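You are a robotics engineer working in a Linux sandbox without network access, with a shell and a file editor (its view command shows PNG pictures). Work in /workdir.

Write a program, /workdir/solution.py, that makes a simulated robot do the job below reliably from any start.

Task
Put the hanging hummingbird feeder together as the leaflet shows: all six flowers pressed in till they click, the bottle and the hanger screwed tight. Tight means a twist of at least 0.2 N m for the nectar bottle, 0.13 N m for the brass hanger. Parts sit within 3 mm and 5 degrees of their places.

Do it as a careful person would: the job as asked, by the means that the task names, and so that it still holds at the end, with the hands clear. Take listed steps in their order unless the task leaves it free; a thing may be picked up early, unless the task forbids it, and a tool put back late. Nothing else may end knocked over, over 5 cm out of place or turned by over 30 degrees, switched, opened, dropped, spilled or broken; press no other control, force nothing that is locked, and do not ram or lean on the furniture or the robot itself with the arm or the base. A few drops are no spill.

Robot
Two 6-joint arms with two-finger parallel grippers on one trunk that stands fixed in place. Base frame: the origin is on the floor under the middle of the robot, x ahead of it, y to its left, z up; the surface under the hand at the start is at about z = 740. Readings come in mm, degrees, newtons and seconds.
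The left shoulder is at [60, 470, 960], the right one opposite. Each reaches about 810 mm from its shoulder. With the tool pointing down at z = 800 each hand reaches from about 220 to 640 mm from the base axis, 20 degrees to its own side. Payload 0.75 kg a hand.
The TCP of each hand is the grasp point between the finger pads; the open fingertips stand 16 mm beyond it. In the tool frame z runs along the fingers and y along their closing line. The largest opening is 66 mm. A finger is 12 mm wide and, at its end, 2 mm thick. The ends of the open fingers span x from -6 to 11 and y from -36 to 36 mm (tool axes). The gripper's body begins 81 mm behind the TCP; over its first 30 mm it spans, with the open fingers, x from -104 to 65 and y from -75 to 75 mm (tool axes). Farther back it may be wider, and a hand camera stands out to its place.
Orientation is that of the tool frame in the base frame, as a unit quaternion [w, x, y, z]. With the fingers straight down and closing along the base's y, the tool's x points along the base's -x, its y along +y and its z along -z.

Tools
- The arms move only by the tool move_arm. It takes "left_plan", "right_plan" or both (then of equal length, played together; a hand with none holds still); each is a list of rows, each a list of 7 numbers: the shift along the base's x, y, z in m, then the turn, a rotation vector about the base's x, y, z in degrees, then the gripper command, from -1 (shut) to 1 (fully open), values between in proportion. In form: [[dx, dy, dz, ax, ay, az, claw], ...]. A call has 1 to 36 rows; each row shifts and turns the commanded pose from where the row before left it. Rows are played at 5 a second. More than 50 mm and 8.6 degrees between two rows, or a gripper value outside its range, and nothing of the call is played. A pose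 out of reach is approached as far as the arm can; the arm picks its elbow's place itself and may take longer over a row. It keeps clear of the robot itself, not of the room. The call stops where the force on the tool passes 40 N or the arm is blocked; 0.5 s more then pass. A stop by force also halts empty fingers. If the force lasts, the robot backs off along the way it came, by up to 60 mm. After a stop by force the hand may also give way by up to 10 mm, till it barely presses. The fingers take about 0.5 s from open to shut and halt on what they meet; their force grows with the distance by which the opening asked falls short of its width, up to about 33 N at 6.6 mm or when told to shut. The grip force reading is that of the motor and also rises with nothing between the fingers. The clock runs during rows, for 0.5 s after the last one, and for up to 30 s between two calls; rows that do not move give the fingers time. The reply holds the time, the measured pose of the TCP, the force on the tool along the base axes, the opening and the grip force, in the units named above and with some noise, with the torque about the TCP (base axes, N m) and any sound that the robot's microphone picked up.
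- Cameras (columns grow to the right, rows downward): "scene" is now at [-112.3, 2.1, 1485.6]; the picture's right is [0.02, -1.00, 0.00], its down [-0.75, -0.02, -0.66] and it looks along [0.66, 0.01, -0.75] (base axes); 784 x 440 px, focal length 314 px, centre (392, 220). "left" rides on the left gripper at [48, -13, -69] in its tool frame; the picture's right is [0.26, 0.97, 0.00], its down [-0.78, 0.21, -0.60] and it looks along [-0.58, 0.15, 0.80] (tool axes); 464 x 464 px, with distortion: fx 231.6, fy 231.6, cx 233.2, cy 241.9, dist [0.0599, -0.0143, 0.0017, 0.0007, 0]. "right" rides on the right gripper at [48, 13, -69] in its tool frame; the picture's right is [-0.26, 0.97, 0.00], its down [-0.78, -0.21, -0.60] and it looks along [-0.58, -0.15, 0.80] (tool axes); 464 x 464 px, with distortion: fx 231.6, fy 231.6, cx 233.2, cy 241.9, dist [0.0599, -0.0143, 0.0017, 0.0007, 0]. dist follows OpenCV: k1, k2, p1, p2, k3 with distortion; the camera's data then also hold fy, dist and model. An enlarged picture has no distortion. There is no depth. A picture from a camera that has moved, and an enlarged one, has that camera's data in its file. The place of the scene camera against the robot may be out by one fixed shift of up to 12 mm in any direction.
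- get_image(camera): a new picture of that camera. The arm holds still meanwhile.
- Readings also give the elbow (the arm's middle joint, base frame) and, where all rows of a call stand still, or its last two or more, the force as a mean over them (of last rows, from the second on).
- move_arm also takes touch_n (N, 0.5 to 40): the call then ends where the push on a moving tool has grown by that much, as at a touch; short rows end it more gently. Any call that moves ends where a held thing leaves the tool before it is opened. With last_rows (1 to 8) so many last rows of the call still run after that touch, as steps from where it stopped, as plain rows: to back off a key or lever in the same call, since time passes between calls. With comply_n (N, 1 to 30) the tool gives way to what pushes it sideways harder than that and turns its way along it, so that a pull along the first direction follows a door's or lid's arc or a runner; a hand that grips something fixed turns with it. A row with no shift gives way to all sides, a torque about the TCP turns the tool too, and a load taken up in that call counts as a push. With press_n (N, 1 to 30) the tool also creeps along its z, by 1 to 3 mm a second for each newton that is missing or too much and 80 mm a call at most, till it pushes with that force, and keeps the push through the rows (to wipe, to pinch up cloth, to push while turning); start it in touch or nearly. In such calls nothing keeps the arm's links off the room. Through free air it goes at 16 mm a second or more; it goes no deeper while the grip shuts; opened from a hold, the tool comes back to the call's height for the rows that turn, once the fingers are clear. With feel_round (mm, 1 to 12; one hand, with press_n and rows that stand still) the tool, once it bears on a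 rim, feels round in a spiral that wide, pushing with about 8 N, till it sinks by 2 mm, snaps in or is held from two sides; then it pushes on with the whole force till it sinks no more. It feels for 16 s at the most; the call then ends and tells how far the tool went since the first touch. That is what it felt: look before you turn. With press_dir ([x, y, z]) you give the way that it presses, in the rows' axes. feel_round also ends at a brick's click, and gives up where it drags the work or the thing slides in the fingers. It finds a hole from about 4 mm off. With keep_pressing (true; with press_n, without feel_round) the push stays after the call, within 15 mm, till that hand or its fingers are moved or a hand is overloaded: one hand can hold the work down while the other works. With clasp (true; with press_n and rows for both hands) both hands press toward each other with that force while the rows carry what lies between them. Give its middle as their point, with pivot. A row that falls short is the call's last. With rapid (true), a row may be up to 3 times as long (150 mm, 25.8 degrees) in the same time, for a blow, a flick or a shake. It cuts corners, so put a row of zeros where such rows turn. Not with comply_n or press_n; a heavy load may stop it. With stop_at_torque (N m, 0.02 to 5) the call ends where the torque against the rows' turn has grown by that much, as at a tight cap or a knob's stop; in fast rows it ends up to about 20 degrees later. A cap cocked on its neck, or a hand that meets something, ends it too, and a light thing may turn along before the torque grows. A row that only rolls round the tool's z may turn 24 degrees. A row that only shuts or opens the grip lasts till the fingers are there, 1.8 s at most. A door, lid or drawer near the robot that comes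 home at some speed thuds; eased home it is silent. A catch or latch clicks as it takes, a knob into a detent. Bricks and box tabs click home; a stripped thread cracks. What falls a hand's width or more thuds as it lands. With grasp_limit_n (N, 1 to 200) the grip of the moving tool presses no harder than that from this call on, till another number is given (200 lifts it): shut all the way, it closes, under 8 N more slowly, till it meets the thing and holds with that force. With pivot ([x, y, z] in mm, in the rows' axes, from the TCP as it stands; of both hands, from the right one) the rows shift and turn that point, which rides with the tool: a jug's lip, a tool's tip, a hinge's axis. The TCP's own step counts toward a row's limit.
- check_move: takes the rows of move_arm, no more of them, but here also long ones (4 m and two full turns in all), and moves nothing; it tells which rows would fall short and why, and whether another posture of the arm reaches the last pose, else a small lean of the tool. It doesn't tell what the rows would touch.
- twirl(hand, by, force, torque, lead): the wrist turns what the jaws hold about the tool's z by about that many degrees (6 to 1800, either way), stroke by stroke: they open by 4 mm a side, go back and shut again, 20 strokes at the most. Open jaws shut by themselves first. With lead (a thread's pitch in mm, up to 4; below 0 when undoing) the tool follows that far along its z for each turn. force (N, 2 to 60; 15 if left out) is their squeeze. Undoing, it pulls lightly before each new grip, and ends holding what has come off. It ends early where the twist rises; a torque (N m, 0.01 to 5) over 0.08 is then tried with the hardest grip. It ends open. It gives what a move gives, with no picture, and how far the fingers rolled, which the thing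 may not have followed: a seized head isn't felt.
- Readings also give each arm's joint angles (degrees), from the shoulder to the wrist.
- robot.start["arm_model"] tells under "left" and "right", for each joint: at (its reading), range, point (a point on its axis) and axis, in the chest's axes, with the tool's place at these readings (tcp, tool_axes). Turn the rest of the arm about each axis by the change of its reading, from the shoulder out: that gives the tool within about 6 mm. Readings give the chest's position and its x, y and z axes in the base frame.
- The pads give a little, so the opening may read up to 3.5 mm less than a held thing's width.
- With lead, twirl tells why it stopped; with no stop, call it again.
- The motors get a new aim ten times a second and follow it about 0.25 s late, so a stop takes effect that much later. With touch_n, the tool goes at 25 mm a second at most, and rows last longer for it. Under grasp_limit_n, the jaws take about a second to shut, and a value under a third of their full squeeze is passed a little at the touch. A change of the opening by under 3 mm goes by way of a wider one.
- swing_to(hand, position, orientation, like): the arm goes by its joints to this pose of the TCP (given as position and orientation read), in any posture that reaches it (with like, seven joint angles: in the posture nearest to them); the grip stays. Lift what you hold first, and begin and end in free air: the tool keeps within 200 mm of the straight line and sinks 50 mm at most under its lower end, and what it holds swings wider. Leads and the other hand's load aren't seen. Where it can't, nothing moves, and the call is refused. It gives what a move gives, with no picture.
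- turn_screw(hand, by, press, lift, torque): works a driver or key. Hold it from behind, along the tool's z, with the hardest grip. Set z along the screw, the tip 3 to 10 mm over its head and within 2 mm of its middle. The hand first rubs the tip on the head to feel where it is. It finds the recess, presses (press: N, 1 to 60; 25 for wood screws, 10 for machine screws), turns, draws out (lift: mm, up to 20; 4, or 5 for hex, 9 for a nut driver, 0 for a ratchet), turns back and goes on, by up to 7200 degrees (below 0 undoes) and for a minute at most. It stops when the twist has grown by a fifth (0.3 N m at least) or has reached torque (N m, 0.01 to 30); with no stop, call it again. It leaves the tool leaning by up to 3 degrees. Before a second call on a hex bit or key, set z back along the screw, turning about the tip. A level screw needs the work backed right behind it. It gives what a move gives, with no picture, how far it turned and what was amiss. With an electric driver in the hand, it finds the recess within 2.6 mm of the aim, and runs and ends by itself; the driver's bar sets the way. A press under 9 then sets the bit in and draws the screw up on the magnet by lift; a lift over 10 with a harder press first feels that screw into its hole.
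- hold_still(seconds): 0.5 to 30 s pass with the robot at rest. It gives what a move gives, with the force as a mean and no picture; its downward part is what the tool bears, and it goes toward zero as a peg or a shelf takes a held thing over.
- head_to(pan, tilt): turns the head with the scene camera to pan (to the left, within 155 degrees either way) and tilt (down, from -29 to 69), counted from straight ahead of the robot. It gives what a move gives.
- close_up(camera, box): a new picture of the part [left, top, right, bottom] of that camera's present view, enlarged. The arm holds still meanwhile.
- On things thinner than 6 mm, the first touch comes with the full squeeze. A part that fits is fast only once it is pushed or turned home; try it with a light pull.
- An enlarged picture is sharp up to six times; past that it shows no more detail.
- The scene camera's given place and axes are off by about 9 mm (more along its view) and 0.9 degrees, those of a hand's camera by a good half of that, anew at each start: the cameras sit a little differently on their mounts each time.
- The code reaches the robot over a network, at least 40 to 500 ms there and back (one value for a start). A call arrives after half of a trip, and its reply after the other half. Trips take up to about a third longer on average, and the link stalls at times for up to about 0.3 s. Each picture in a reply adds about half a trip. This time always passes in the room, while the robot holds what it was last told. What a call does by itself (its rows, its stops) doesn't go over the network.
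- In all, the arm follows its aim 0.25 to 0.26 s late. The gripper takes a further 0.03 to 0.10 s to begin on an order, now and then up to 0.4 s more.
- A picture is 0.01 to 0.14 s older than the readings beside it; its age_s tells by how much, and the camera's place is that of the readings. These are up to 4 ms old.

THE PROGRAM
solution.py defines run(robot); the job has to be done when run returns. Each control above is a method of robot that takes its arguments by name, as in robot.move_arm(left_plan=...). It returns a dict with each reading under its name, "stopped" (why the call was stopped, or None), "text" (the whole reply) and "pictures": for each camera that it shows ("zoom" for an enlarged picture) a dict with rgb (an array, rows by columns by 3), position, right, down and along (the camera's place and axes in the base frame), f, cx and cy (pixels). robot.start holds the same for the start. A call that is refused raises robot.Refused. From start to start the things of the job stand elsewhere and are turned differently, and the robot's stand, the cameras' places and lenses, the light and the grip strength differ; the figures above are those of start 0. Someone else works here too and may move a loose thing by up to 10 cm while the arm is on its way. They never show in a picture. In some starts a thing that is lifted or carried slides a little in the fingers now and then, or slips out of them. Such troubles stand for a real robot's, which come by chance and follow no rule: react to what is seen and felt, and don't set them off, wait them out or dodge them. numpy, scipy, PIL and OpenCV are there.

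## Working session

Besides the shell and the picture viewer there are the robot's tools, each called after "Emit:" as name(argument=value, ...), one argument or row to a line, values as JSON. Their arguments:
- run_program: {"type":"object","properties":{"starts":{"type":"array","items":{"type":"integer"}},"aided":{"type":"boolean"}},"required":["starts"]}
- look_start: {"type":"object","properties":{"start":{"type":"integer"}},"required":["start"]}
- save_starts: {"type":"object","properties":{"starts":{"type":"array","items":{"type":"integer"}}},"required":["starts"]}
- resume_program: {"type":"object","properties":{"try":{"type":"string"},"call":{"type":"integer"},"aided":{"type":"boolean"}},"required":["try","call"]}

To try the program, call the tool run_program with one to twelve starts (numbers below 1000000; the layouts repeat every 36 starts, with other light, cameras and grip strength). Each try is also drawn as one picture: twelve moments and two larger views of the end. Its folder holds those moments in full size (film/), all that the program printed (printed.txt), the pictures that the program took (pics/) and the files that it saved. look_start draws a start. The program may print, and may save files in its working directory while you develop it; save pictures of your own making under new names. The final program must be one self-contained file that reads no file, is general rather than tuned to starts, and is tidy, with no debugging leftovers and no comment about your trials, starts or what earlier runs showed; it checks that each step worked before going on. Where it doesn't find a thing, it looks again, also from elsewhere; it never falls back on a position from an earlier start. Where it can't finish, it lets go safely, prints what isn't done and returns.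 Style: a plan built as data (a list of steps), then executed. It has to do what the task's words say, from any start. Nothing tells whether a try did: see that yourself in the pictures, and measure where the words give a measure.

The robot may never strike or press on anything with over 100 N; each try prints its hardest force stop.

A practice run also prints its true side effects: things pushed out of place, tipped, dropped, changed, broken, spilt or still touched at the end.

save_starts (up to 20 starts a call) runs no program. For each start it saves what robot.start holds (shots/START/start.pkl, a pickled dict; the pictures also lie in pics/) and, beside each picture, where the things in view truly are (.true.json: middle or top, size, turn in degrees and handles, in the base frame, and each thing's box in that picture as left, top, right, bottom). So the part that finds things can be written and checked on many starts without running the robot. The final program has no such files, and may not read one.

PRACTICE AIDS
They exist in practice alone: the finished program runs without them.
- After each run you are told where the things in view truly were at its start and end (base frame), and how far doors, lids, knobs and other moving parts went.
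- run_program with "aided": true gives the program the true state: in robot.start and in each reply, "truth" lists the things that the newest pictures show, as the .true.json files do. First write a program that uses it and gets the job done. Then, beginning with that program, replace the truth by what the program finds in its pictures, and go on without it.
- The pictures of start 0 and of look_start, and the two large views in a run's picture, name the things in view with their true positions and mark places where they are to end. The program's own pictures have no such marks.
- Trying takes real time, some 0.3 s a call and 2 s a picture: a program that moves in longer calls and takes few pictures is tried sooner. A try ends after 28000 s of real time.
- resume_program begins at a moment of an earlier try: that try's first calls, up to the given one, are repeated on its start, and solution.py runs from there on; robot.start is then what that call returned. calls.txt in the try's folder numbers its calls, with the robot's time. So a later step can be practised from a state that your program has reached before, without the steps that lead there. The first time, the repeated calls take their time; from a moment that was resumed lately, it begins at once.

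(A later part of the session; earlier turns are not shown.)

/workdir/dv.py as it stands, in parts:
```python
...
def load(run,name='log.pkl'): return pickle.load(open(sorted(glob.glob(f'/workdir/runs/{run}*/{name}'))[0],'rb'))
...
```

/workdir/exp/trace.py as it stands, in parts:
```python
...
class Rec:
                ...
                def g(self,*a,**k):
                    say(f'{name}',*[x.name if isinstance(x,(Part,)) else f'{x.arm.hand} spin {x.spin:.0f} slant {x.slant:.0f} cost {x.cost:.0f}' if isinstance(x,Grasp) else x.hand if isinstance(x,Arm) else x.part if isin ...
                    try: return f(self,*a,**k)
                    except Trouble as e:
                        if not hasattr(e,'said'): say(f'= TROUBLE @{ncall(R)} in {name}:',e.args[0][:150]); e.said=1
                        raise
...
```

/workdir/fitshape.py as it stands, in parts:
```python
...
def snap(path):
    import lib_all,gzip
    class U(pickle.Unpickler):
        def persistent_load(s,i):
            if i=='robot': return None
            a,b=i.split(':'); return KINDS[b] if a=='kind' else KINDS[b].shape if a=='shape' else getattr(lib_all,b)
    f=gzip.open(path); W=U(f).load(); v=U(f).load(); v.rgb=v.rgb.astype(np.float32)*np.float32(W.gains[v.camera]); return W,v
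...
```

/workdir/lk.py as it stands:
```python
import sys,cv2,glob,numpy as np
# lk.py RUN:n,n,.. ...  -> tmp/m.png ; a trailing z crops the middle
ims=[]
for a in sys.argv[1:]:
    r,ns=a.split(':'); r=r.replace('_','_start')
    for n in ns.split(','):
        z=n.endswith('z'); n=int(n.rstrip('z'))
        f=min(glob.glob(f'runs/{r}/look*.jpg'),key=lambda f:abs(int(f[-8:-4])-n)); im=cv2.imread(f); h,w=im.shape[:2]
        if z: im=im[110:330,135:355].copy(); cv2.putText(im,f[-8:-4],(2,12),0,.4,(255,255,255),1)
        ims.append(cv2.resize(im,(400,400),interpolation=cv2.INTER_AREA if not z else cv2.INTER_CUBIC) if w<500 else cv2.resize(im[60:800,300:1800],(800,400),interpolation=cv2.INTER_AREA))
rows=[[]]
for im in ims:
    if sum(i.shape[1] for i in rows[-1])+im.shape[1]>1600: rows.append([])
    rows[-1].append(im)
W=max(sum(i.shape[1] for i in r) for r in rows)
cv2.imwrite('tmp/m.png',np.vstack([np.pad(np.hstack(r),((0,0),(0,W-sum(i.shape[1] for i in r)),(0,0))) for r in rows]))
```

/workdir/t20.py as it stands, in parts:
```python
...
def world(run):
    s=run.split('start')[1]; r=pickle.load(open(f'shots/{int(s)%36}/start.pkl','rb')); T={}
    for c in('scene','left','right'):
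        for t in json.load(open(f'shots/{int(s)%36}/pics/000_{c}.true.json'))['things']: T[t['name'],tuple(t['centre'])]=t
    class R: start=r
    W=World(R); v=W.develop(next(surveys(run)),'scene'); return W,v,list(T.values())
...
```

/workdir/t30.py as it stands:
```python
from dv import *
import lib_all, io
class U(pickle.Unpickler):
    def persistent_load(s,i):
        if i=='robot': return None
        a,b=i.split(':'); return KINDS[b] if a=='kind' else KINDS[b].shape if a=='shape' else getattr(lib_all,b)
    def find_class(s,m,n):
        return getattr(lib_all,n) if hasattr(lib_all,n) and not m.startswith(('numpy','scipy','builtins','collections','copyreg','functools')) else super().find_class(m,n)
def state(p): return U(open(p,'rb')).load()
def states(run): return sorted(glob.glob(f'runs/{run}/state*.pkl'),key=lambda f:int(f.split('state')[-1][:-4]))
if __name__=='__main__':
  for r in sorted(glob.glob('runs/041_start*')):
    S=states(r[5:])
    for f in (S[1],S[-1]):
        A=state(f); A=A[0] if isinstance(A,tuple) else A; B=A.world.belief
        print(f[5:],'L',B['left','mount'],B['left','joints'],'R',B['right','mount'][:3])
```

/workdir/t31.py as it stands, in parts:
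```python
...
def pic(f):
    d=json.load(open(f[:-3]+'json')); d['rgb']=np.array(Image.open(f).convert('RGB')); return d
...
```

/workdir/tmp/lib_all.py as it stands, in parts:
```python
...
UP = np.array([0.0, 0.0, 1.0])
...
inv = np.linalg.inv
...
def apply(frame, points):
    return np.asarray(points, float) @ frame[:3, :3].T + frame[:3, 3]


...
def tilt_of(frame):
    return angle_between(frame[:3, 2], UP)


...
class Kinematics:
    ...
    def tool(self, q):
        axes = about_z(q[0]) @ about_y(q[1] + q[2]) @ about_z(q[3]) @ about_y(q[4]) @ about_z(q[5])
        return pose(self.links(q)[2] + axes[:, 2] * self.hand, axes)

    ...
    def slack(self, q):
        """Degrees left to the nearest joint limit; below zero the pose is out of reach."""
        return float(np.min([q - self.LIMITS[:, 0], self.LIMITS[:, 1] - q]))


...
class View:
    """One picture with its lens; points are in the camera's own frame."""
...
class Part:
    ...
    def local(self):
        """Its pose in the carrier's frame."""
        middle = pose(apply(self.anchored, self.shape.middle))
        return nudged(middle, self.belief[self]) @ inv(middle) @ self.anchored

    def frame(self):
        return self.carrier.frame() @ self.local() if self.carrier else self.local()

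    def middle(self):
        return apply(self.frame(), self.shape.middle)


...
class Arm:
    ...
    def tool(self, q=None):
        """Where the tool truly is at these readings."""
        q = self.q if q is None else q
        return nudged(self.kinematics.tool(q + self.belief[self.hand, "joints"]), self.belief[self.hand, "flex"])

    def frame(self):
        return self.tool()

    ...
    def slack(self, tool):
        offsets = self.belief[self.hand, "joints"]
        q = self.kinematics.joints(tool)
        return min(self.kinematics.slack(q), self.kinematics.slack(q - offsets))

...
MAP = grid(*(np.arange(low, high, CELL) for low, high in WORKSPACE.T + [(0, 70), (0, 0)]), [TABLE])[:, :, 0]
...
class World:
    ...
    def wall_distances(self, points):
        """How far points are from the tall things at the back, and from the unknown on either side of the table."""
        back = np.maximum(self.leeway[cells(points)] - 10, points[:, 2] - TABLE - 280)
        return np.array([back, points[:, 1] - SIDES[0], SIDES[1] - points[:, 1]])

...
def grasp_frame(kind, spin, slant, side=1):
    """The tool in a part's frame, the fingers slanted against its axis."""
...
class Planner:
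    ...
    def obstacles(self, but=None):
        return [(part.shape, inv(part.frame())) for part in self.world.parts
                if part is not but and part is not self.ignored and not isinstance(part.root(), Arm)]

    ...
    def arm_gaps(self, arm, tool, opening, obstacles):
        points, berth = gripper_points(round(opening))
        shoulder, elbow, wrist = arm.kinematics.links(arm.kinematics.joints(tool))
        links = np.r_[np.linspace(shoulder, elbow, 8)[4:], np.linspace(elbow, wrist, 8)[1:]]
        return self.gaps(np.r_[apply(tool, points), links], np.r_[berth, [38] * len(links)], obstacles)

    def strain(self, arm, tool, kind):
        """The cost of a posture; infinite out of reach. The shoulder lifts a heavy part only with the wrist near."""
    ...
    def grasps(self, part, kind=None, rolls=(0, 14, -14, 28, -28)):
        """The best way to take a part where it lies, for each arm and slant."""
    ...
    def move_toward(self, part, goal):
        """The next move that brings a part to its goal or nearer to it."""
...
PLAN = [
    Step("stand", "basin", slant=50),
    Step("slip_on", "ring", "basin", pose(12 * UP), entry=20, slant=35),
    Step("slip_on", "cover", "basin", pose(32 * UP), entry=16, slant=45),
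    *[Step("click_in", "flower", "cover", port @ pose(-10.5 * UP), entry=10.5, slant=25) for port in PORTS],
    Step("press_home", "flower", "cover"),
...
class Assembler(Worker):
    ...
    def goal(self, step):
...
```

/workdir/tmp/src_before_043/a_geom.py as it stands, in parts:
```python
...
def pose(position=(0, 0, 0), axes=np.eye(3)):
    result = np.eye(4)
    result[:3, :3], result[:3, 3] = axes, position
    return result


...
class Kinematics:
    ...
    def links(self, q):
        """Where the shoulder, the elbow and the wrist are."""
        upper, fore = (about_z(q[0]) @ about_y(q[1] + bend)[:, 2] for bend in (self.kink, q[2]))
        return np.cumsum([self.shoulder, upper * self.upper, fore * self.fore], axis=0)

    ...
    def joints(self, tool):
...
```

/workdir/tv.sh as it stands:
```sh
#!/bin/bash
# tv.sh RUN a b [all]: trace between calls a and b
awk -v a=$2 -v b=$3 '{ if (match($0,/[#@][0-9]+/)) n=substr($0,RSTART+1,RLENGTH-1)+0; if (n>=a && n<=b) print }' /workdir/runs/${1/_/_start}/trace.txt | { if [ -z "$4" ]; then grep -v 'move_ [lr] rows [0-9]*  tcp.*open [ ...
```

View /workdir/tmp/m.png

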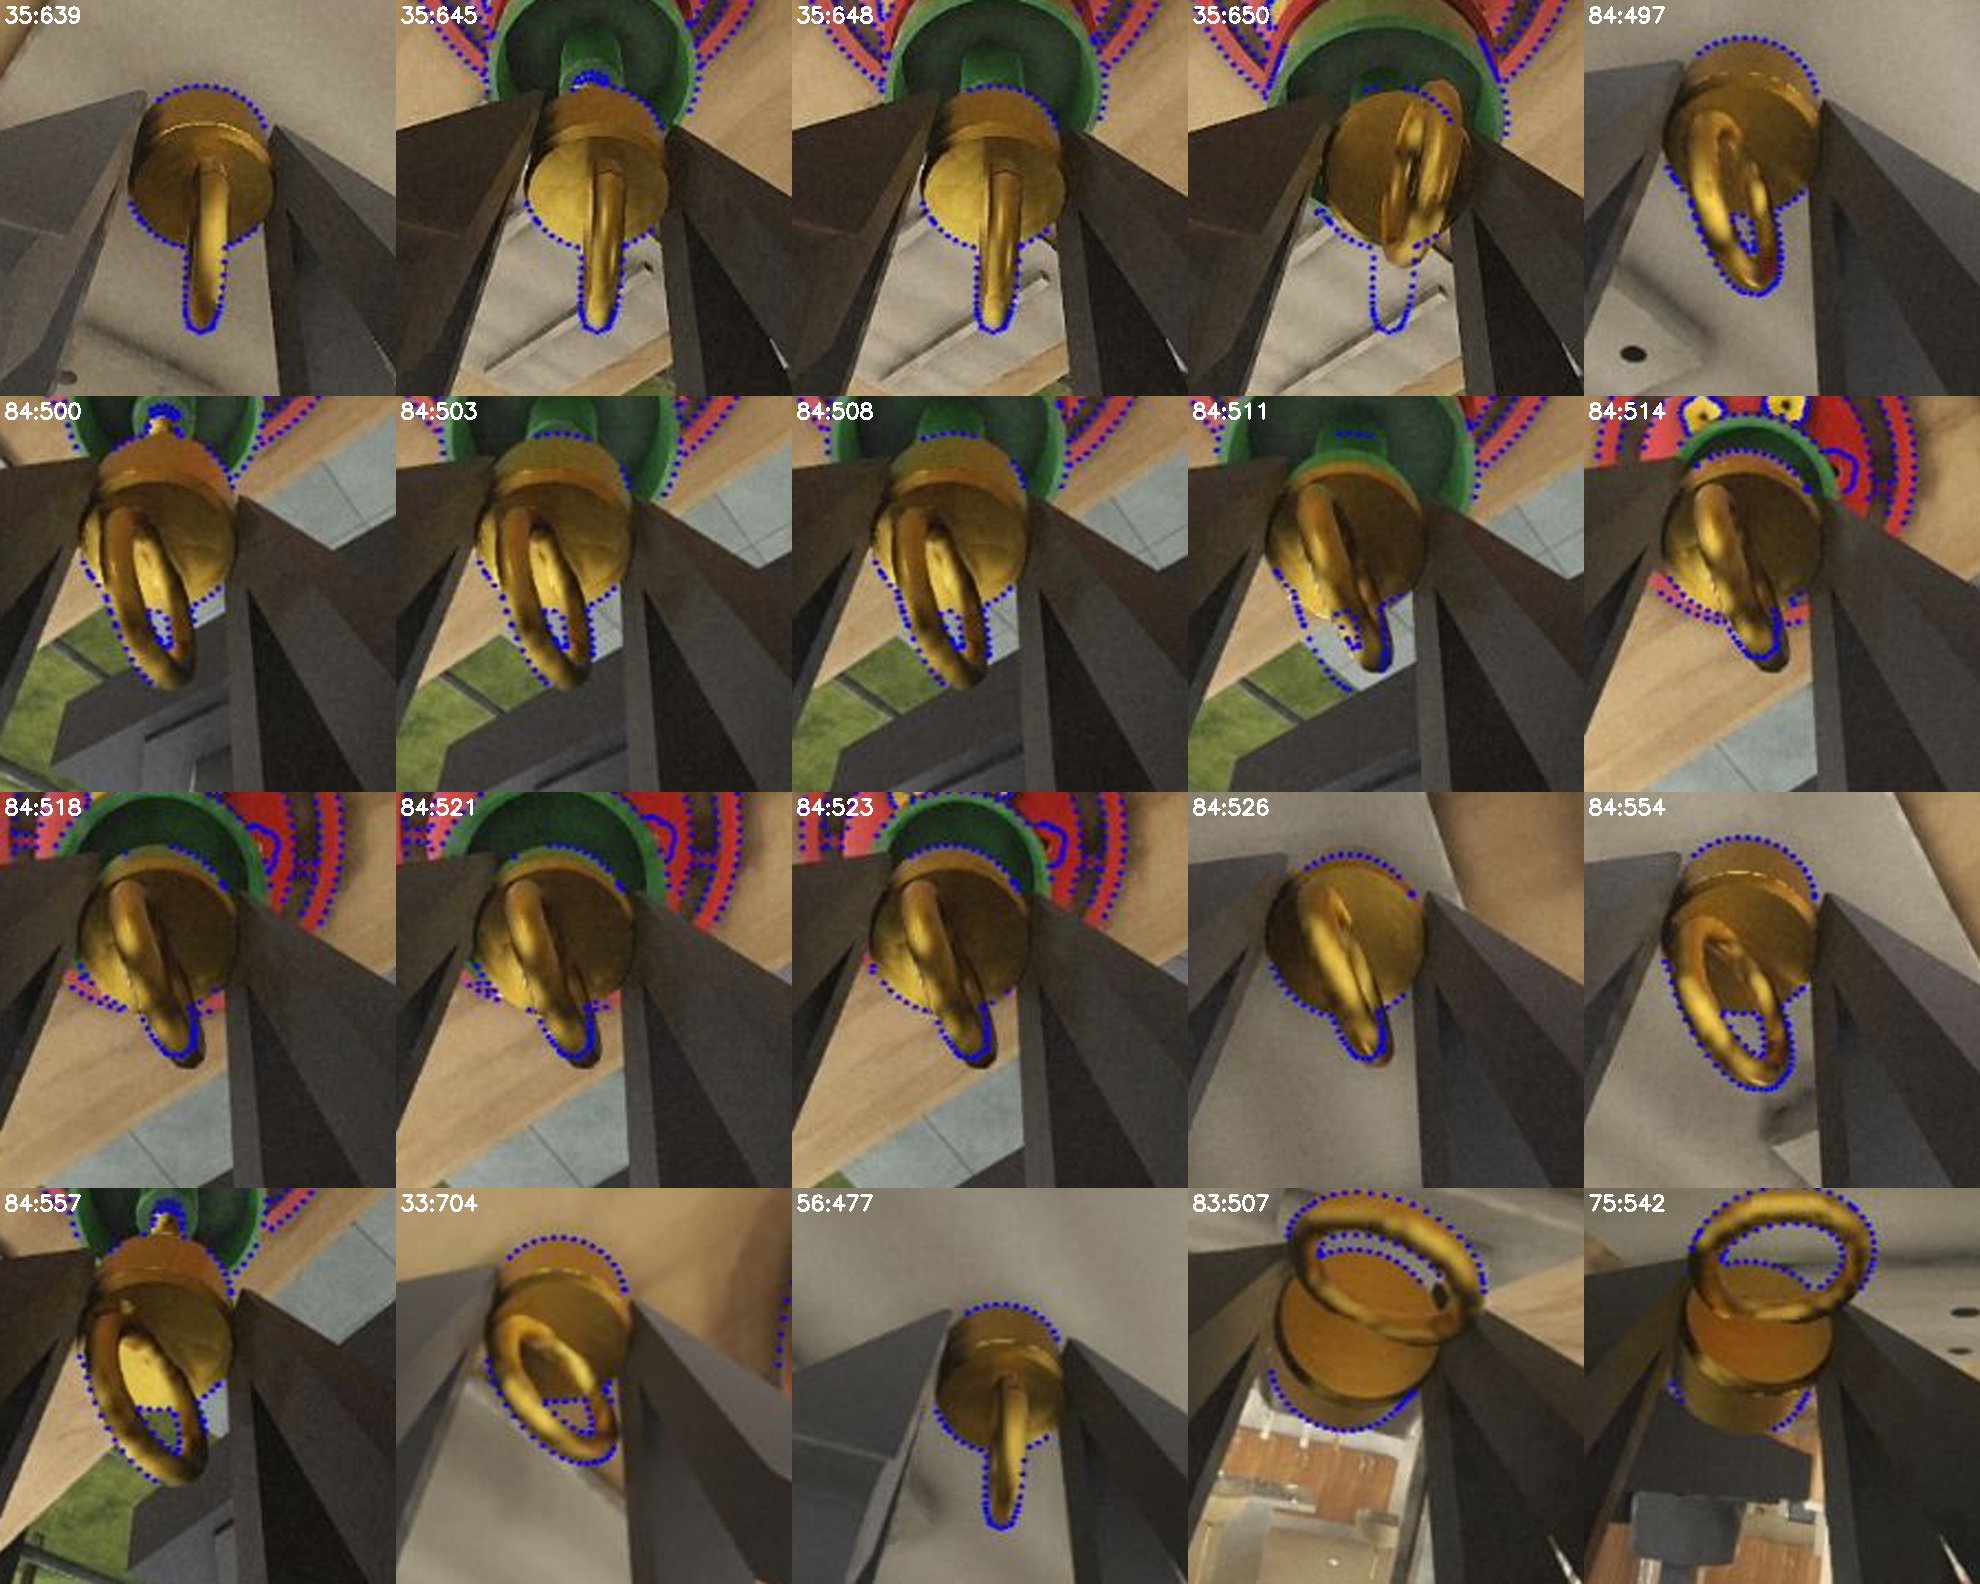

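```bash
cd /workdir; ls runs/046_start84/snap* | xargs -n1 basename | tr '\n' ' '; cat > t50.py <<'E'
from fitshape import *
import sys
for f in sorted(glob.glob('runs/04[26]_start*/snap*.gz')):
    try: W,v=snap(f)
    except Exception as e: continue
    for h in W.parts:
      if h.name=='hanger' and isinstance(h.carrier,Arm):
        b=[p for p in W.parts if p.name=='bottle' and p.fitted]
        rel=(inv(b[0].frame())@h.frame())[:3,3] if b else np.zeros(3)
        off=h.frame()[:3,3]-apply(b[0].frame(),UP*162) if b else rel
        print(f[5:],'local',h.local()[:3,3].round(1),'tilt',round(tilt_of(h.local()),1),'off in tool',(off@h.carrier.tool()[:3,:3]).round(1))
E
python3 t50.py; W=200 ./tv.sh 046_84 496 526 all | grep -v '^clicks'; W=200 ./tv.sh 046_84 554 584 all | grep -v '^clicks'
```

```text
snap106.gz snap290.gz snap511.gz snap568.gz snap732.gz snap741.gz snap751.gz snap761.gz 042_start23/snap555.gz local [-6.7  0.  18.8] tilt 146.5 off in tool [138.1 -36.4 284. ]
042_start25/snap591.gz local [ 0.7 -0.  20.3] tilt 179.2 off in tool [ -1.2  -0.9 -23.8]
042_start25/snap594.gz local [ 0.7 -0.  20.3] tilt 179.2 off in tool [ -3.   -2.2 -11. ]
042_start25/snap601.gz local [-2.2  0.8 18.3] tilt 159.1 off in tool [-2.9  1.   6.5]
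042_start27/snap468.gz local [-8.5 -0.  13.2] tilt 123.4 off in tool [ 350.2  -79.7 -227.9]
042_start29/snap688.gz local [-0.4  0.  20.1] tilt 179.8 off in tool [-109.4    3.8  164.8]
046_start32/snap540.gz local [-6.2  0.1 17.5] tilt 140.8 off in tool [-97.5 194.7 154.9]
046_start35/snap650.gz local [-1.   0.1 16. ] tilt 179.2 off in tool [2.8 0.6 7.6]
046_start35/snap653.gz local [-1.   0.1 16. ] tilt 179.2 off in tool [  1.8  -1.8 -27.5]
046_start35/snap655.gz local [-1.   0.1 16. ] tilt 179.2 off in tool [ -0.2   0.2 -11.6]
046_start35/snap660.gz local [-1.   0.1 16. ] tilt 179.2 off in tool [ 0.8 -0.9 -8. ]
046_start35/snap662.gz local [-1.   0.1 16. ] tilt 179.2 off in tool [  0.4  -1.3 -33.2]
046_start84/snap511.gz local [ 0.6  0.  20.5] tilt 178.4 off in tool [2.6 0.5 5.9]
046_start84/snap568.gz local [-0.7 -0.  20.2] tilt 179.1 off in tool [7.6 1.  7.5]
#496 l rows 5 tcp [318.4,104.2,806.2] F [-1,0,-3] T -0.02 open 24.2 
look#497 l HAN*
lower_in hanger @497
hover hanger @497
#498 l rows 36 tcp [353.9,311.4,1031.7] F [4,-2,0] T 0.01 open 24.2 
#499 l rows 4 tcp [352.9,312.5,995] F [1,0,1] T -0.01 open 24.2 
look#500 l RIN BOT COV MOA HAN* FLO FLO flo FLO
#501 l rows 4 tcp [349.6,317.3,975.4] F [3,-2,1] T 0.01 open 24.2 
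#502 l rows 3 tcp [351.1,318.4,967.4] F [-1,0,0] T 0.01 open 24.2 
look#503 l RIN BOT COV MOA HAN* FLO FLO flo FLO
#504 l rows 3 tcp [351,318.7,966.6] F [-0,0,-0] T 0.02 open 24.2 
#505 l rows 3 tcp [351.3,315.7,965.5] F [1,-0,0] T 0.01 open 24.2 
#506 l rows 3 tcp [351,318.4,965.3] F [1,-1,-0] T 0.01 open 24.2 
#507 l rows 3 tcp [351.1,315.7,965.2] F [0,-1,-1] T -0.01 open 24.2 
look#508 l RIN BOT COV MOA HAN* FLO FLO flo FLO
tipped hanger @508
#509 l rows 20 {p: 3} tcp [351.9,314.9,959] F [-1,1,9] T 0.00 open 24.0 
height 11.7 entry 12.5 true ?
aside hanger @509
#510 l rows 36 {p: 5, feel: 3} tcp [352.2,316.4,953.5] F [0,2,-1] T 0.01 open 24.0 the left went: [0.6, 1.2, -5.5] stopped in row 36: it sank and bears again, or is held from two sides
look#511 l RIN BOT COV MOA han* FLO FLO flo FLO
tipped hanger @511
#512 l rows 3 tcp [351.2,316.7,967.6] F [-1,0,-4] T -0.02 open 24.0 
hover hanger @512
#513 l rows 8 tcp [350.8,317.6,992.4] F [4,-2,0] T 0.02 open 24.0 
look#514 l RIN HAN* FLO FLO
#515 l rows 4 tcp [348.7,318.9,965.4] F [1,-0,1] T -0.02 open 24.0 
#516 l rows 3 tcp [346.4,318.6,973.4] F [3,-2,-0] T -0.05 open 24.0 
#517 l rows 3 tcp [349.1,318.5,966.5] F [0,0,2] T 0.01 open 24.0 
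look#518 l RIN MOA HAN* FLO FLO
#519 l rows 3 tcp [347.6,320.6,961.6] F [-1,0,-2] T -0.01 open 24.0 
#520 l rows 3 tcp [348.3,318.8,961.7] F [-1,1,1] T 0.00 open 24.0 
look#521 l RIN MOA HAN* FLO FLO
tipped hanger @521
= TROUBLE @521 in hover: the hanger has shifted in the fingers
recover @521
let_go @521
put_away hanger @521
#522 l rows 4 tcp [350.1,318.6,991.1] F [0,1,-4] T -0.00 open 24.0 
look#523 l RIN MOA HAN* FLO flo FLO
set_down hanger @523
#524 l rows 36 tcp [361.7,150.2,791.3] F [-2,3,-0] T -0.02 open 24.0 
#525 l rows 1 tcp [361.8,150.1,791.3] F [-1,2,-1] T 0.01 open 24.0 
look#526 l RIN HAN*
look#554 l RIN HAN*
lower_in hanger @554
hover hanger @554
#555 l rows 36 tcp [354.5,312.8,1013.4] F [0,0,1] T 0.00 open 25.2 
#556 l rows 2 tcp [354.6,312.9,995.3] F [2,-0,2] T -0.01 open 25.2 
look#557 l RIN BOT MOA HAN* FLO FLO flo FLO
#558 l rows 4 tcp [349.6,315.8,974.4] F [3,-3,0] T -0.02 open 25.2 
#559 l rows 3 tcp [351.6,315.4,967.5] F [1,-0,1] T -0.00 open 25.2 
look#560 l RIN BOT COV MOA HAN* FLO flo FLO
#561 l rows 3 tcp [351.2,317.1,964.8] F [2,-1,1] T 0.00 open 25.2 
#562 l rows 3 tcp [350.8,315.7,963.5] F [0,1,0] T 0.03 open 25.2 
#563 l rows 3 tcp [352,317.1,963.6] F [-1,-1,1] T 0.01 open 25.2 
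#564 l rows 3 tcp [351.3,314.9,963.4] F [-0,1,0] T -0.02 open 25.2 
look#565 l RIN BOT COV MOA HAN* FLO flo FLO
tipped hanger @565
#566 l rows 20 {p: 3} tcp [352,313.8,958.8] F [1,-1,7] T 0.01 open 25.0 
height 11.8 entry 12.5 true ?
aside hanger @566
#567 l rows 36 {p: 5, feel: 3} tcp [353.9,309.8,951.8] F [7,3,9] T -0.03 open 24.0 the left went: [1.5, -3.8, -7.2]
look#568 l RIN BOT COV MOA han* FLO flo FLO
tipped hanger @568
#569 l rows 3 tcp [347,308,962.5] F [-0,-0,-3] T 0.01 open 24.0 
hover hanger @569
#570 l rows 8 tcp [352.6,315.1,991.8] F [3,-1,-0] T -0.04 open 24.0 
look#571 l RIN BOT MOA HAN* FLO FLO FLO
#572 l rows 4 tcp [350.1,319.5,968.2] F [0,-1,0] T -0.02 open 24.0 
#573 l rows 3 tcp [350.9,318.9,967.5] F [1,0,1] T -0.01 open 24.0 
look#574 l RIN BOT MOA HAN* FLO FLO FLO
#575 l rows 3 tcp [350.7,319,964.6] F [0,0,0] T 0.02 open 24.0 
#576 l rows 3 tcp [350.4,318.4,963.7] F [-0,-0,2] T -0.01 open 24.0 
#577 l rows 3 tcp [350.5,318.4,962.7] F [-2,1,0] T 0.01 open 24.0 
#578 l rows 3 tcp [351.9,318,962.4] F [1,0,1] T -0.03 open 24.0 
look#579 l RIN BOT MOA HAN* FLO FLO FLO
tipped hanger @579
= TROUBLE @579 in hover: the hanger has shifted in the fingers
recover @579
let_go @579
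put_away hanger @579
#580 l rows 4 tcp [352.1,319.1,991.6] F [0,0,-3] T 0.01 open 24.0 
look#581 l RIN BOT MOA HAN* FLO FLO FLO
#582 l rows 36 {p: 2} tcp [354.1,319.1,971.5] F [0,-0,1] T -0.05 open 24.0 
#583 l rows 2 tcp [353.9,318.9,971.2] F [0,1,0] T 0.02 open 36.0 heard: thud
#584 l rows 6 tcp [351.5,333.7,1009.2] F [-0,-1,-2] T 0.02 open 36.0 
```

```bash
cd /workdir; W=200 ./tv.sh 046_65 388 412 all | grep -v '^clicks'; W=200 ./tv.sh 046_34 300 330 | grep -v '^clicks' | head -20; cat > t52.py <<'E'
from t30 import *
import time
w,k=state('runs/046_start34/state304.pkl'); W=w.world; P=w.planner
for p in W.parts: print(p.name,p.fitted,p.middle().round(),round(tilt_of(p.frame())))
for s in W.slabs: print(s.top[:3,3].round(),s.half)
b=[p for p in W.parts if p.name=='bottle'][0]
print('walls',W.wall_distances(b.middle()[None]).ravel(),P.fitter.hand,P.site)
G=P.grasps(b); print([(g.arm.hand,g.spin,g.slant,round(g.cost)) for g in G])
for arm in W.arms.values():
  for sl in (44,54,60,70,80,90):
    o=[(arm.slack(b.frame()@grasp_frame(b.kind,sp,sl)),sp) for sp in range(0,360,12)]; s,sp=max(o); t=b.frame()@grasp_frame(b.kind,sp,sl)
    print(arm.hand,sl,round(s,1),sp,round(P.strain(arm,t,b.kind)),P.arm_gaps(arm,t,66,P.obstacles()).round(1))
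m=P.move_toward(b,w.goal(PLAN[k])); print(m.cost)
E
python3 t52.py; python3 lk.py 046_34:320 046_65:395,399,404
```

```text
look#388 l RIN HAN FLO*
set_down flower @388
#389 l rows 36 tcp [359.5,578.8,831.2] F [0,-0,-2] T 0.03 open 21.1 
#390 l rows 3 tcp [360.7,580.2,801.4] F [-0,-1,2] T -0.01 open 21.1 
look#391 l FLO*
#392 l rows 4 tcp [359.7,585.3,774.7] F [-0,-1,2] T 0.02 open 21.1 
#393 l rows 5 tcp [357.9,584.8,764.8] F [-3,-2,7] T 0.03 open 21.1 
release flower @393
#394 l rows 2 tcp [357.8,584.8,764.8] F [0,-0,0] T 0.00 open 32.8 
#395 l rows 5 tcp [346.5,592.6,779.8] F [-2,-4,-5] T 0.00 open 32.8 the left forearm leant on something, up to 36 N hardest press of base, trunk or arm so far: 36 N
look#396 l FLO
examine flower @396
#397 l rows 36 tcp [337.8,582.1,788.1] F [-0,0,0] T -0.00 open 65.9 the left forearm leant on something, up to 34 N hardest press of base, trunk or arm so far: 36 N stopped in row 4: the arm was block
= TROUBLE @397 in examine: the left arm was stopped in row 4 (left hand): the arm was blocked (forearm on something outside); the commanded pose is now the measured one
recover @397
let_go @397
#398 l rows 2 tcp [337.9,582.1,788.1] F [1,0,1] T -0.02 open 65.9 hardest press of base, trunk or arm so far: 36 N
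#399 l rows 6 tcp [334.6,578.2,791.4] F [-1,0,-0] T 0.03 open 65.9 the left forearm leant on something, up to 44 N hardest press of base, trunk or arm so far: 43 N stopped in row 4: the arm was blocke
#400 l rows 2 tcp [335.3,578.6,791] F [1,0,-0] T -0.01 open 65.9 the left forearm leant on something, up to 6 N hardest press of base, trunk or arm so far: 43 N
#401 r rows 2 tcp [270.7,-533.3,1108] F [-0,-0,-1] T 0.01 open 65.9 hardest press of base, trunk or arm so far: 43 N
allow_for_drop flower @401
survey @401
#402 l rows 23 tcp [327.4,564.2,819.3] F [0,-1,1] T -0.03 open 65.9 the left forearm leant on something, up to 31 N hardest press of base, trunk or arm so far: 43 N stopped in row 7: the arm was block
= TROUBLE @402 in survey: the left arm was stopped in row 7 (left hand): the arm was blocked; the commanded pose is now the measured one
recover @402
let_go @402
#403 l rows 2 tcp [326.7,564.2,817.9] F [-0,-1,1] T -0.00 open 65.9 hardest press of base, trunk or arm so far: 43 N
#404 l rows 6 tcp [321.6,559.2,823] F [-1,-0,-0] T 0.02 open 65.9 the left forearm leant on something, up to 46 N hardest press of base, trunk or arm so far: 46 N stopped in row 4: the arm was blocked
#405 l rows 2 tcp [321.7,559.3,822.9] F [-1,-0,0] T 0.03 open 65.9 hardest press of base, trunk or arm so far: 46 N
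#406 r rows 2 tcp [270.7,-533.3,1108.3] F [0,0,-0] T -0.01 open 65.9 hardest press of base, trunk or arm so far: 46 N
allow_for_drop flower @406
survey @406
#407 l rows 21 tcp [271.8,541.6,1090.4] F [1,1,-1] T -0.01 open 65.9 hardest press of base, trunk or arm so far: 46 N
#300 l rows 16 {p: 10, feel: 3} tcp [457,280,793.5] F [-3,0,5] T -0.00 open 20.9 the left went: [0.5, -0.3, -0.9] heard: snap stopped in row 11: it sank and bears again, or is held from two sides
#301 l rows 4 {p: 1} tcp [457,279.9,793.5] F [1,-0,1] T 0.03 open 20.8 
release flower cover @301
confirm flower left @303
look#304 l RIN MOA FLO FLO FLO FLO
= flower ok 252-304 ? ? ? ? ? ?
CHECKPOINT 304 flower
press_home flower @304
= flower ok 304-304 ? ? ? ? ? ?
CHECKPOINT 304 bottle
screw_on bottle @304
examine bottle @304
= TROUBLE @304 in screw_on: the bottle is out of reach
recover @304
let_go @304
allow_for_drop bottle @308
survey @308
look#317 s RIN bot COV MOA HAN FLO FLO FLO FLO FLO
screw_on bottle @317
examine bottle @317
cover True [435. 245. 781.] 0
bottle False [689.  -1. 819.] 0
ring True [434. 246. 756.] 0
basin True [435. 245. 764.] 0
moat False [ 385. -254.  753.] 0
flower True [412. 208. 776.] 0
flower True [456. 207. 776.] 0
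flower True [391. 246. 776.] 0
flower True [414. 284. 776.] 0
flower True [457. 283. 776.] 0
flower True [479. 245. 776.] 0
hanger False [ 470. -267.  761.] 0
[490. 504. 749.] (130, 120)
[542. 499. 759.] (7, 100)
[438. 508. 759.] (7, 100)
[512. -49. 749.] (130, 120)
[ 455. -124.  761.] (64, 41)
[588.  14. 765.] (31, 31)
walls [118.86 699.12 810.88] left [438.72 245.38 739.98]
[]Traceback (most recent call last):
  File "/workdir/t52.py", line 12, in <module>
    print(arm.hand,sl,round(s,1),sp,round(P.strain(arm,t,b.kind)),P.arm_gaps(arm,t,66,P.obstacles()).round(1))
                                    ~~~~~^^^^^^^^^^^^^^^^^^^^^^^^
OverflowError: cannot convert float infinity to integer
```

View /workdir/tmp/m.png

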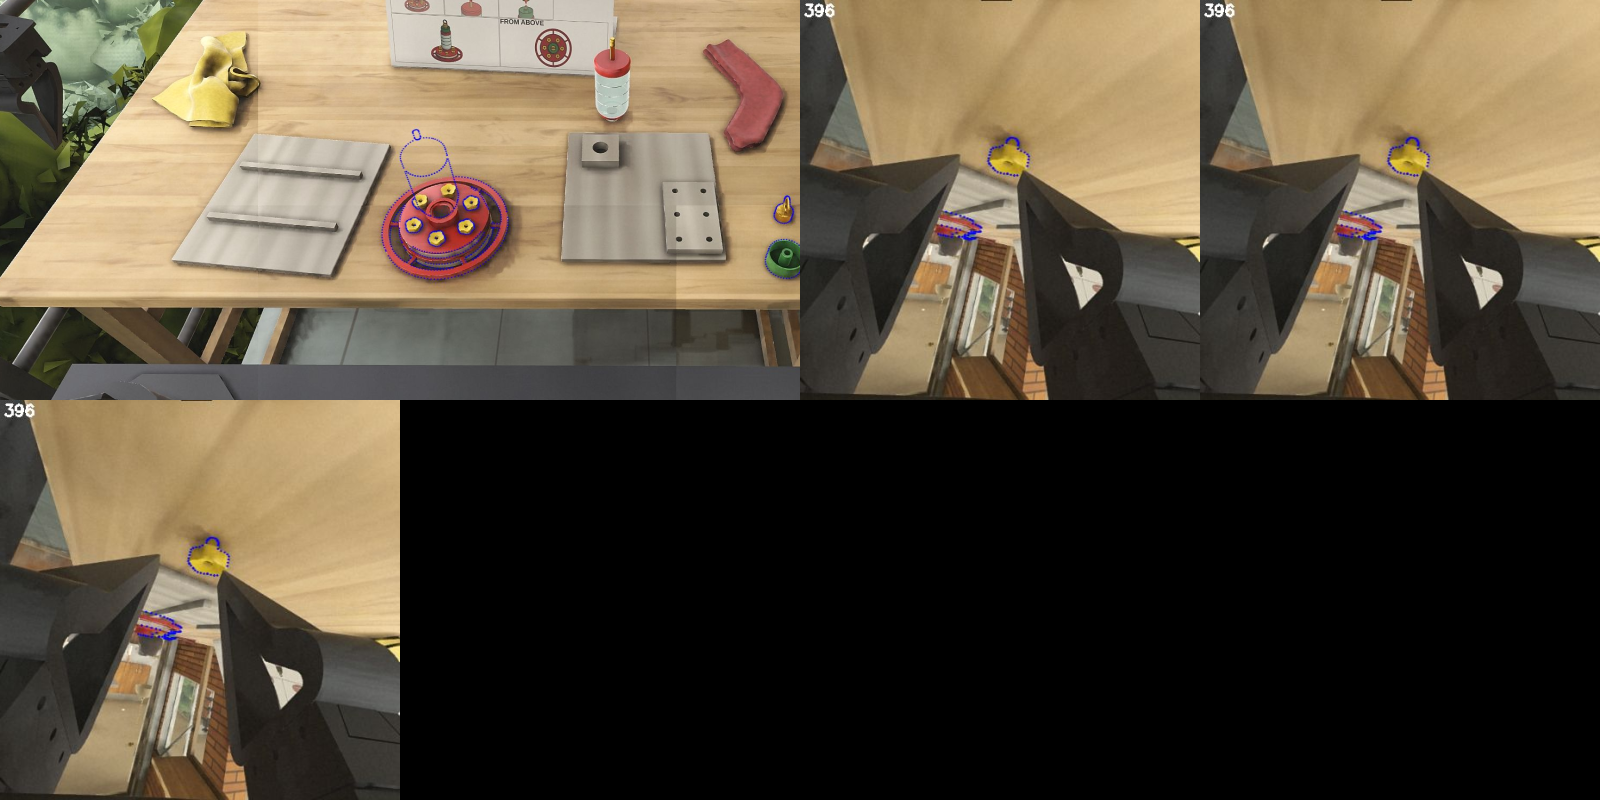

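```bash
cd /workdir; grep -c "leant" runs/04[1-6]_start*/trace.txt | grep -v ':0'; sed -i 's/round(P.strain(arm,t,b.kind))/P.strain(arm,t,b.kind)/' t52.py; python3 t52.py | tail -13; cat > t53.py <<'E'
from t30 import *
import pickle
L=pickle.load(open('runs/046_start65/log.pkl','rb'))['log']
w,k=state('runs/046_start65/state343.pkl'); arm=w.world.arms['left']
for n in (390,392,393,394,395,397,399,402,404,407):
    r=L[n][2]; ww,*xyz=r['left_orientation']; t=pose(r['left_position'],Rotation.from_quat([*xyz,ww]).as_matrix()); q=arm.kinematics.joints(t)
    print(n,r['left_position'],'z',t[:3,2].round(2),'elbow',r['left_elbow'],r['left_joint angles'],[x.round().tolist() for x in arm.kinematics.links(q)][1:], 'LEANT' if 'leant' in r['text'] else '')
print(L[395][2]['text'][-400:])
E
python3 t53.py; sed -n '/^class Kinematics/,$p' src/a_geom.py; ls runs/046_start65/film | head -20
```

```text
runs/046_start65/trace.txt:6
left 44 -7.1 324 inf [ 79.   75.2 651.  407.6 377.  287.2 326.2 372.8  76.3 134.6  72.8   inf   4.    inf   inf   inf   inf   inf   inf   inf   inf   inf   inf]
left 54 -9.4 108 inf [ 77.1  45.  483.8 420.  445.  375.4 420.9 468.1  69.2 151.8  62.6   inf   4.    inf   inf   inf   inf   inf   inf   inf   inf   inf   inf]
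left 60 -10.6 180 inf [ 67.3 -15.  620.5 389.6 481.6 345.8 394.6 449.5  78.5 178.2  80.8   inf   4.    inf   inf   inf   inf   inf   inf   inf   inf   inf   inf]
left 70 -6.1 324 inf [ 48.   82.  662.9 408.  280.  236.1 250.2 275.2  39.  102.8  23.1   inf   4.    inf   inf   inf   inf   inf   inf   inf   inf   inf   inf]
left 80 -7.4 324 inf [ 30.9  82.  662.7 408.2 234.7 219.2 235.7 242.7  21.9  94.5   6.    inf   4.    inf   inf   inf   inf   inf   inf   inf   inf   inf   inf]
left 90 -13.1 324 inf [ 16.   83.  662.7 408.  170.9 189.6 222.1 200.2   7.   89.3  -8.9  45.6   4.   48.   51.5   inf   inf   inf   inf   inf   inf   inf   inf]
right 44 -7.0 36 inf [ 79.   95.7 296.4 764.9 376.6 353.9 393.4 433.   75.8 114.1  72.8   inf   4.    inf   inf   inf   inf   inf   inf   inf   inf   inf   inf]
right 54 -9.4 168 inf [ 77.  -15.  276.9 740.6 476.5 353.  396.1 452.5  76.9 173.3  79.6   inf   4.    inf   inf   inf   inf   inf   inf   inf   inf   inf   inf]
right 60 -10.6 168 inf [ 67.3 -15.  275.6 742.1 475.9 352.7 395.8 452.1  75.6 172.7  78.1   inf   4.    inf   inf   inf   inf   inf   inf   inf   inf   inf   inf]
right 70 -5.4 36 inf [ 48.3 104.9 296.1 775.  283.9 352.1 392.1 426.1  39.3  76.4  29.5   inf   4.    inf   inf   inf   inf   inf   inf   inf   inf   inf   inf]
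right 80 -6.7 36 inf [ 31.2 102.6 296.1 774.8 239.1 351.4 389.8 423.2  22.2  49.   13.9   inf   4.    inf   inf   inf   inf   inf   inf   inf   inf   inf   inf]
right 90 -12.1 36 inf [ 16.3 102.6 296.  774.9 175.6 351.1 386.8 420.3   7.3  15.4   1.4   inf   4.    inf   inf   inf   inf   inf   inf   inf   inf   inf   inf]
inf
class Kinematics:
    """Closed-form model of one arm; all six angles count right-handed."""

    LIMITS = np.array([[-174, 174], [-99, 70], [17, 172], [-174, 174], [8, 126], [-175, 175]])

    def __init__(self, model, chest):
        points = np.array(model["point"], float)
        self.shoulder = points[1] + chest
        upper = points[3] - points[1]
        self.upper = norm(upper)
        self.fore = norm(points[5] - points[3])
        self.hand = norm(np.array(model["tcp"]) - points[5])
        self.kink = angle_between(upper, UP) - model["at"][1]

    def links(self, q):
        """Where the shoulder, the elbow and the wrist are."""
        upper, fore = (about_z(q[0]) @ about_y(q[1] + bend)[:, 2] for bend in (self.kink, q[2]))
        return np.cumsum([self.shoulder, upper * self.upper, fore * self.fore], axis=0)

    def tool(self, q):
        axes = about_z(q[0]) @ about_y(q[1] + q[2]) @ about_z(q[3]) @ about_y(q[4]) @ about_z(q[5])
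        return pose(self.links(q)[2] + axes[:, 2] * self.hand, axes)

    def joints(self, tool):
        wrist = tool[:3, 3] - tool[:3, 2] * self.hand - self.shoulder
        cosine = (wrist @ wrist - self.upper ** 2 - self.fore ** 2) / (2 * self.upper * self.fore)
        bend = np.arccos(np.clip(cosine, -1, 1))
        lean = np.arctan2(norm(wrist[:2]), wrist[2]) - np.arctan2(
            self.fore * np.sin(bend), self.upper + self.fore * cosine)
        bend, lean, waist = np.degrees(bend), np.degrees(lean), heading(wrist)
        m = (about_z(waist) @ about_y(lean + bend)).T @ tool[:3, :3]
        return np.array([waist, lean - self.kink, bend + self.kink, heading(m[:, 2]),
                         np.degrees(np.arccos(np.clip(m[2, 2], -1, 1))),
                         heading([-m[2, 0], m[2, 1]])])

    def limited(self, q, elbow=17.5):
        """The nearest joints within their ranges, the wrist drawn in till the elbow has this much bend."""
        if q[2] < elbow:
            reach, least = (self.links(joints)[2] - self.shoulder for joints in (q, (0, 0, elbow)))
            q = self.joints(shifted(self.tool(q), unit(reach) * norm(least) - reach))
        return np.clip(q, self.LIMITS[:, 0] + 0.5, self.LIMITS[:, 1] - 0.5)

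    def slack(self, q):
        """Degrees left to the nearest joint limit; below zero the pose is out of reach."""
        return float(np.min([q - self.LIMITS[:, 0], self.LIMITS[:, 1] - q]))

00_0s.png
01_60s.png
02_119s.png
03_193s.png
04_269s.png
05_443s.png
06_625s.png
07_962s.png
08_1078s.png
09_1268s.png
10_1565s.png
11_1811s.pngTraceback (most recent call last):
  File "/workdir/t53.py", line 3, in <module>
    L=pickle.load(open('runs/046_start65/log.pkl','rb'))['log']
                  ~~~~^^^^^^^^^^^^^^^^^^^^^^^^^^^^^^^^^
FileNotFoundError: [Errno 2] No such file or directory: 'runs/046_start65/log.pkl'
```

```bash
cd /workdir; ls runs/046_start65 | grep -v '^look' | tr '\n' ' '; grep -n -E "^ *(389|393|395|397|399|404)\b" runs/046_start65/calls.txt | cut -c1-200; cat > t53.py <<'E'
from t30 import *
from t31 import pic
w,k=state('runs/046_start65/state343.pkl'); arm=w.world.arms['left']
F=sorted(glob.glob('runs/046_start65/pics/*_left.json'))
for x in F:
    import json
    d=json.load(open(x)); p=np.array(d['position'])
    if p[1]>560 and p[2]<900:
        q=arm.kinematics.joints(View(pic(x[:-4]+'png'),'left').reported@inv(arm.mount)); t=arm.tool(q)
        print(x[-16:],t[:3,3].round(),'z',t[:3,2].round(2),q.round(),[v.round().tolist() for v in arm.kinematics.links(q)][1:])
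print(w.world.slabs[0].top[:3,3],[ (p.name,p.middle().round().tolist()) for p in w.world.parts])
E
python3 t53.py 2>&1 | tail -14; python3 - <<'E'
import cv2,numpy as np
a=[cv2.imread(f'/workdir/runs/046_start65/film/{n}.png') for n in ('06_625s','07_962s')]
s=cv2.imread(sorted(__import__('glob').glob('/workdir/runs/046_start65/pics/*scene.png'))[1])
print(a[0].shape,s.shape)
cv2.imwrite('/workdir/tmp/m.png',np.vstack([cv2.resize(x,(1000,560)) for x in (a[1],s)]))
E
```

```text
calls.txt film film.png pics printed.txt snap228.gz solution.py state0.pkl state145.pkl state201.pkl state241.pkl state291.pkl state343.pkl state43.pkl state445.pkl state572.pkl state618.pkl state67.pkl state756.pkl state92.pkl trace.txt 389:389 989.4 s move_arm
393:393 995.2 s move_arm
395:395 999.5 s move_arm
397:397 1003.0 s move_arm
399:399 1005.8 s move_arm
404:404 1013.7 s move_arm
cs/438_left.json [360. 580. 802.] z [ 0.16 -0.63 -0.76] [ 42.  27. 119. -42.  64. 142.] [[199.0, 596.0, 1201.0], [325.0, 710.0, 954.0]]
cs/443_left.json [346. 592. 780.] z [ 0.16 -0.65 -0.75] [ 45.  31. 118. -41.  63. 145.] [[204.0, 616.0, 1187.0], [312.0, 726.0, 929.0]]
[456.77 385.13 749.  ] [('cover', [420.0, 146.0, 781.0]), ('bottle', [388.0, -389.0, 820.0]), ('ring', [420.0, 147.0, 756.0]), ('basin', [420.0, 147.0, 764.0]), ('moat', [614.0, -222.0, 757.0]), ('flower', [458.0, 123.0, 776.0]), ('flower', [419.0, 102.0, 776.0]), ('flower', [382.0, 126.0, 776.0]), ('flower', [383.0, 170.0, 776.0]), ('flower', [459.0, 167.0, 775.0]), ('flower', [315.0, -357.0, 749.0]), ('hanger', [379.0, 28.0, 761.0])]
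(400, 640, 3) (440, 784, 3)
```

View /workdir/tmp/m.png

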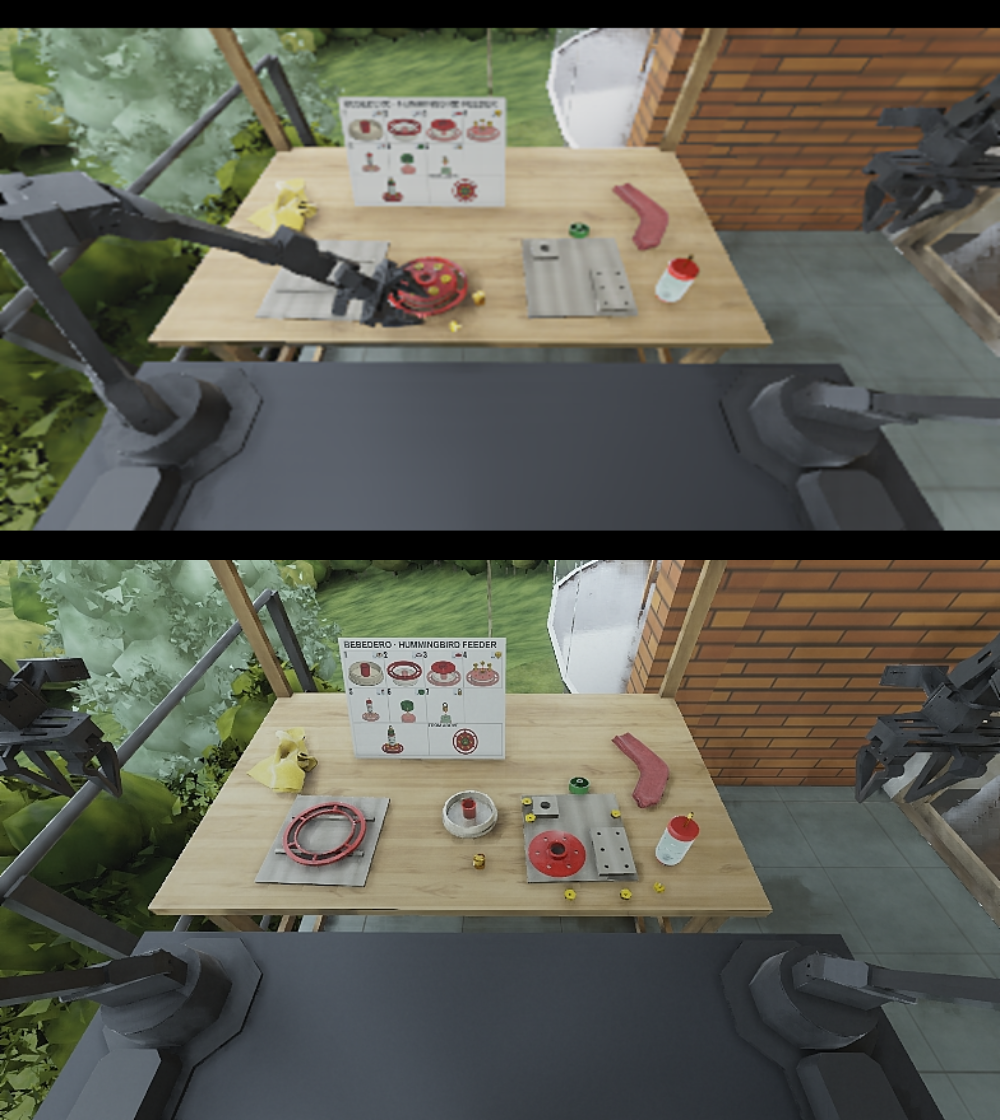

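```bash
cd /workdir; cat > t54.py <<'E'
from t30 import *
for r in sorted(glob.glob('runs/04[26]_start*')):
    S=states(r[5:]); w,k=state(S[1]); W=w.world; out=[]
    for x in (300,380,460,540):
        row=W.room[int((x-205)/3)]; ys=MAP[0,:,1][row>0]; out.append((int(ys.min()),int(ys.max())) if len(ys) else None)
    free=MAP[(W.room>10)&(MAP[...,0]<560)]
    print(r[5:],out,'edge',int(free[:,1].max()+10),int(free[:,1].min()-10),[s.top[:2,3].round().tolist() for s in W.slabs if s.half==(130,120)],w.planner.site.round()[:2],w.planner.fitter.hand)
E
python3 t54.py
```

```text
042_start20 [(-328, 788), (-328, 788), (-328, 788), (-325, 788)] edge 798 -329 [[457.0, 572.0], [408.0, 45.0]] [417. 351.] left
042_start21 [(-424, 788), (-424, 788), (-424, 788), (-424, 782)] edge 798 -425 [[411.0, 539.0], [414.0, -53.0]] [459. 254.] left
042_start22 [(-430, 782), (-430, 788), (-430, 788), (-430, 695)] edge 798 -440 [[373.0, 454.0], [408.0, -102.0]] [457. 182.] left
042_start23 [(-430, 788), (-430, 788), (-430, 788), (-430, 776)] edge 798 -440 [[395.0, 530.0], [409.0, -64.0]] [505. 266.] left
042_start24 [(-352, 788), (-424, 788), (-424, 788), (-421, 788)] edge 798 -425 [[565.0, 482.0], [505.0, -50.0]] [493. 242.] left
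042_start25 [(-430, 788), (-430, 788), (-430, 788), (-430, 788)] edge 798 -440 [[383.0, 472.0], [410.0, -103.0]] [493. 242.] left
042_start26 [(-430, 770), (-430, 770), (-430, 770), (-430, 770)] edge 774 -440 [[499.0, 373.0], [465.0, -151.0]] [421. 146.] left
042_start27 [(-328, 788), (-328, 788), (-328, 788), (-328, 788)] edge 798 -329 [[457.0, 608.0], [406.0, 44.0]] [481. 302.] left
042_start28 [(-430, 788), (-430, 788), (-430, 788), (-430, 755)] edge 798 -440 [[423.0, 517.0], [401.0, -52.0]] [454. 257.] left
042_start29 [(-430, 707), (-430, 707), (-430, 704), (-430, 701)] edge 708 -440 [[457.0, 385.0], [461.0, -195.0]] [421. 146.] left
042_start30 [(-430, 761), (-430, 761), (-430, 764), (-430, 764)] edge 765 -440 [[435.0, 380.0], [419.0, -150.0]] [362. 127.] left
042_start31 [(-430, 770), (-430, 767), (-430, 770), (-430, 599)] edge 771 -440 [[436.0, 424.0], [455.0, -152.0]] [457. 182.] left
046_start32 [(-430, 788), (-430, 788), (-430, 788), (-430, 788)] edge 798 -440 [[400.0, 470.0], [410.0, -106.0]] [410. 206.] left
046_start33 [(-430, 749), (-430, 758), (-430, 755), (-430, 611)] edge 762 -440 [[409.0, 351.0], [404.0, -157.0]] [397. 122.] left
046_start34 [(-349, 731), (-424, 788), (-421, 788), (-421, 788)] edge 798 -425 [[493.0, 503.0], [515.0, -49.0]] [439. 245.] left
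046_start35 [(-424, 788), (-424, 788), (-424, 788), (-424, 788)] edge 798 -425 [[402.0, 464.0], [405.0, -53.0]] [524. 231.] left
046_start56 [(-328, 788), (-325, 788), (-325, 788), (-325, 788)] edge 798 -329 [[409.0, 46.0], [456.0, 573.0]] [417. 352.] left
046_start60 [(-349, 728), (-424, 788), (-421, 788), (-421, 788)] edge 798 -425 [[507.0, -54.0], [568.0, 483.0]] [505. 266.] left
046_start61 [(-430, 788), (-430, 788), (-430, 788), (-430, 782)] edge 798 -440 [[383.0, 472.0], [410.0, -101.0]] [481. 230.] left
046_start65 [(-430, 710), (-430, 710), (-430, 707), (-430, 707)] edge 711 -440 [[457.0, 386.0], [461.0, -194.0]] [421. 146.] left
046_start73 [(-379, 788), (-379, 788), (-379, 788), (-379, 788)] edge 798 -380 [[441.0, 546.0], [458.0, -7.0]] [552. 299.] left
046_start75 [(-376, 788), (-376, 788), (-376, 788), (-376, 779)] edge 798 -377 [[339.0, 540.0], [354.0, -3.0]] [422. 297.] left
046_start83 [(-430, 788), (-430, 788), (-430, 788), (-430, 788)] edge 798 -440 [[476.0, 488.0], [414.0, -55.0]] [324. 236.] left
046_start84 [(-331, 788), (-331, 788), (-331, 788), (-331, 788)] edge 798 -332 [[451.0, 578.0], [390.0, 53.0]] [349. 338.] left
```

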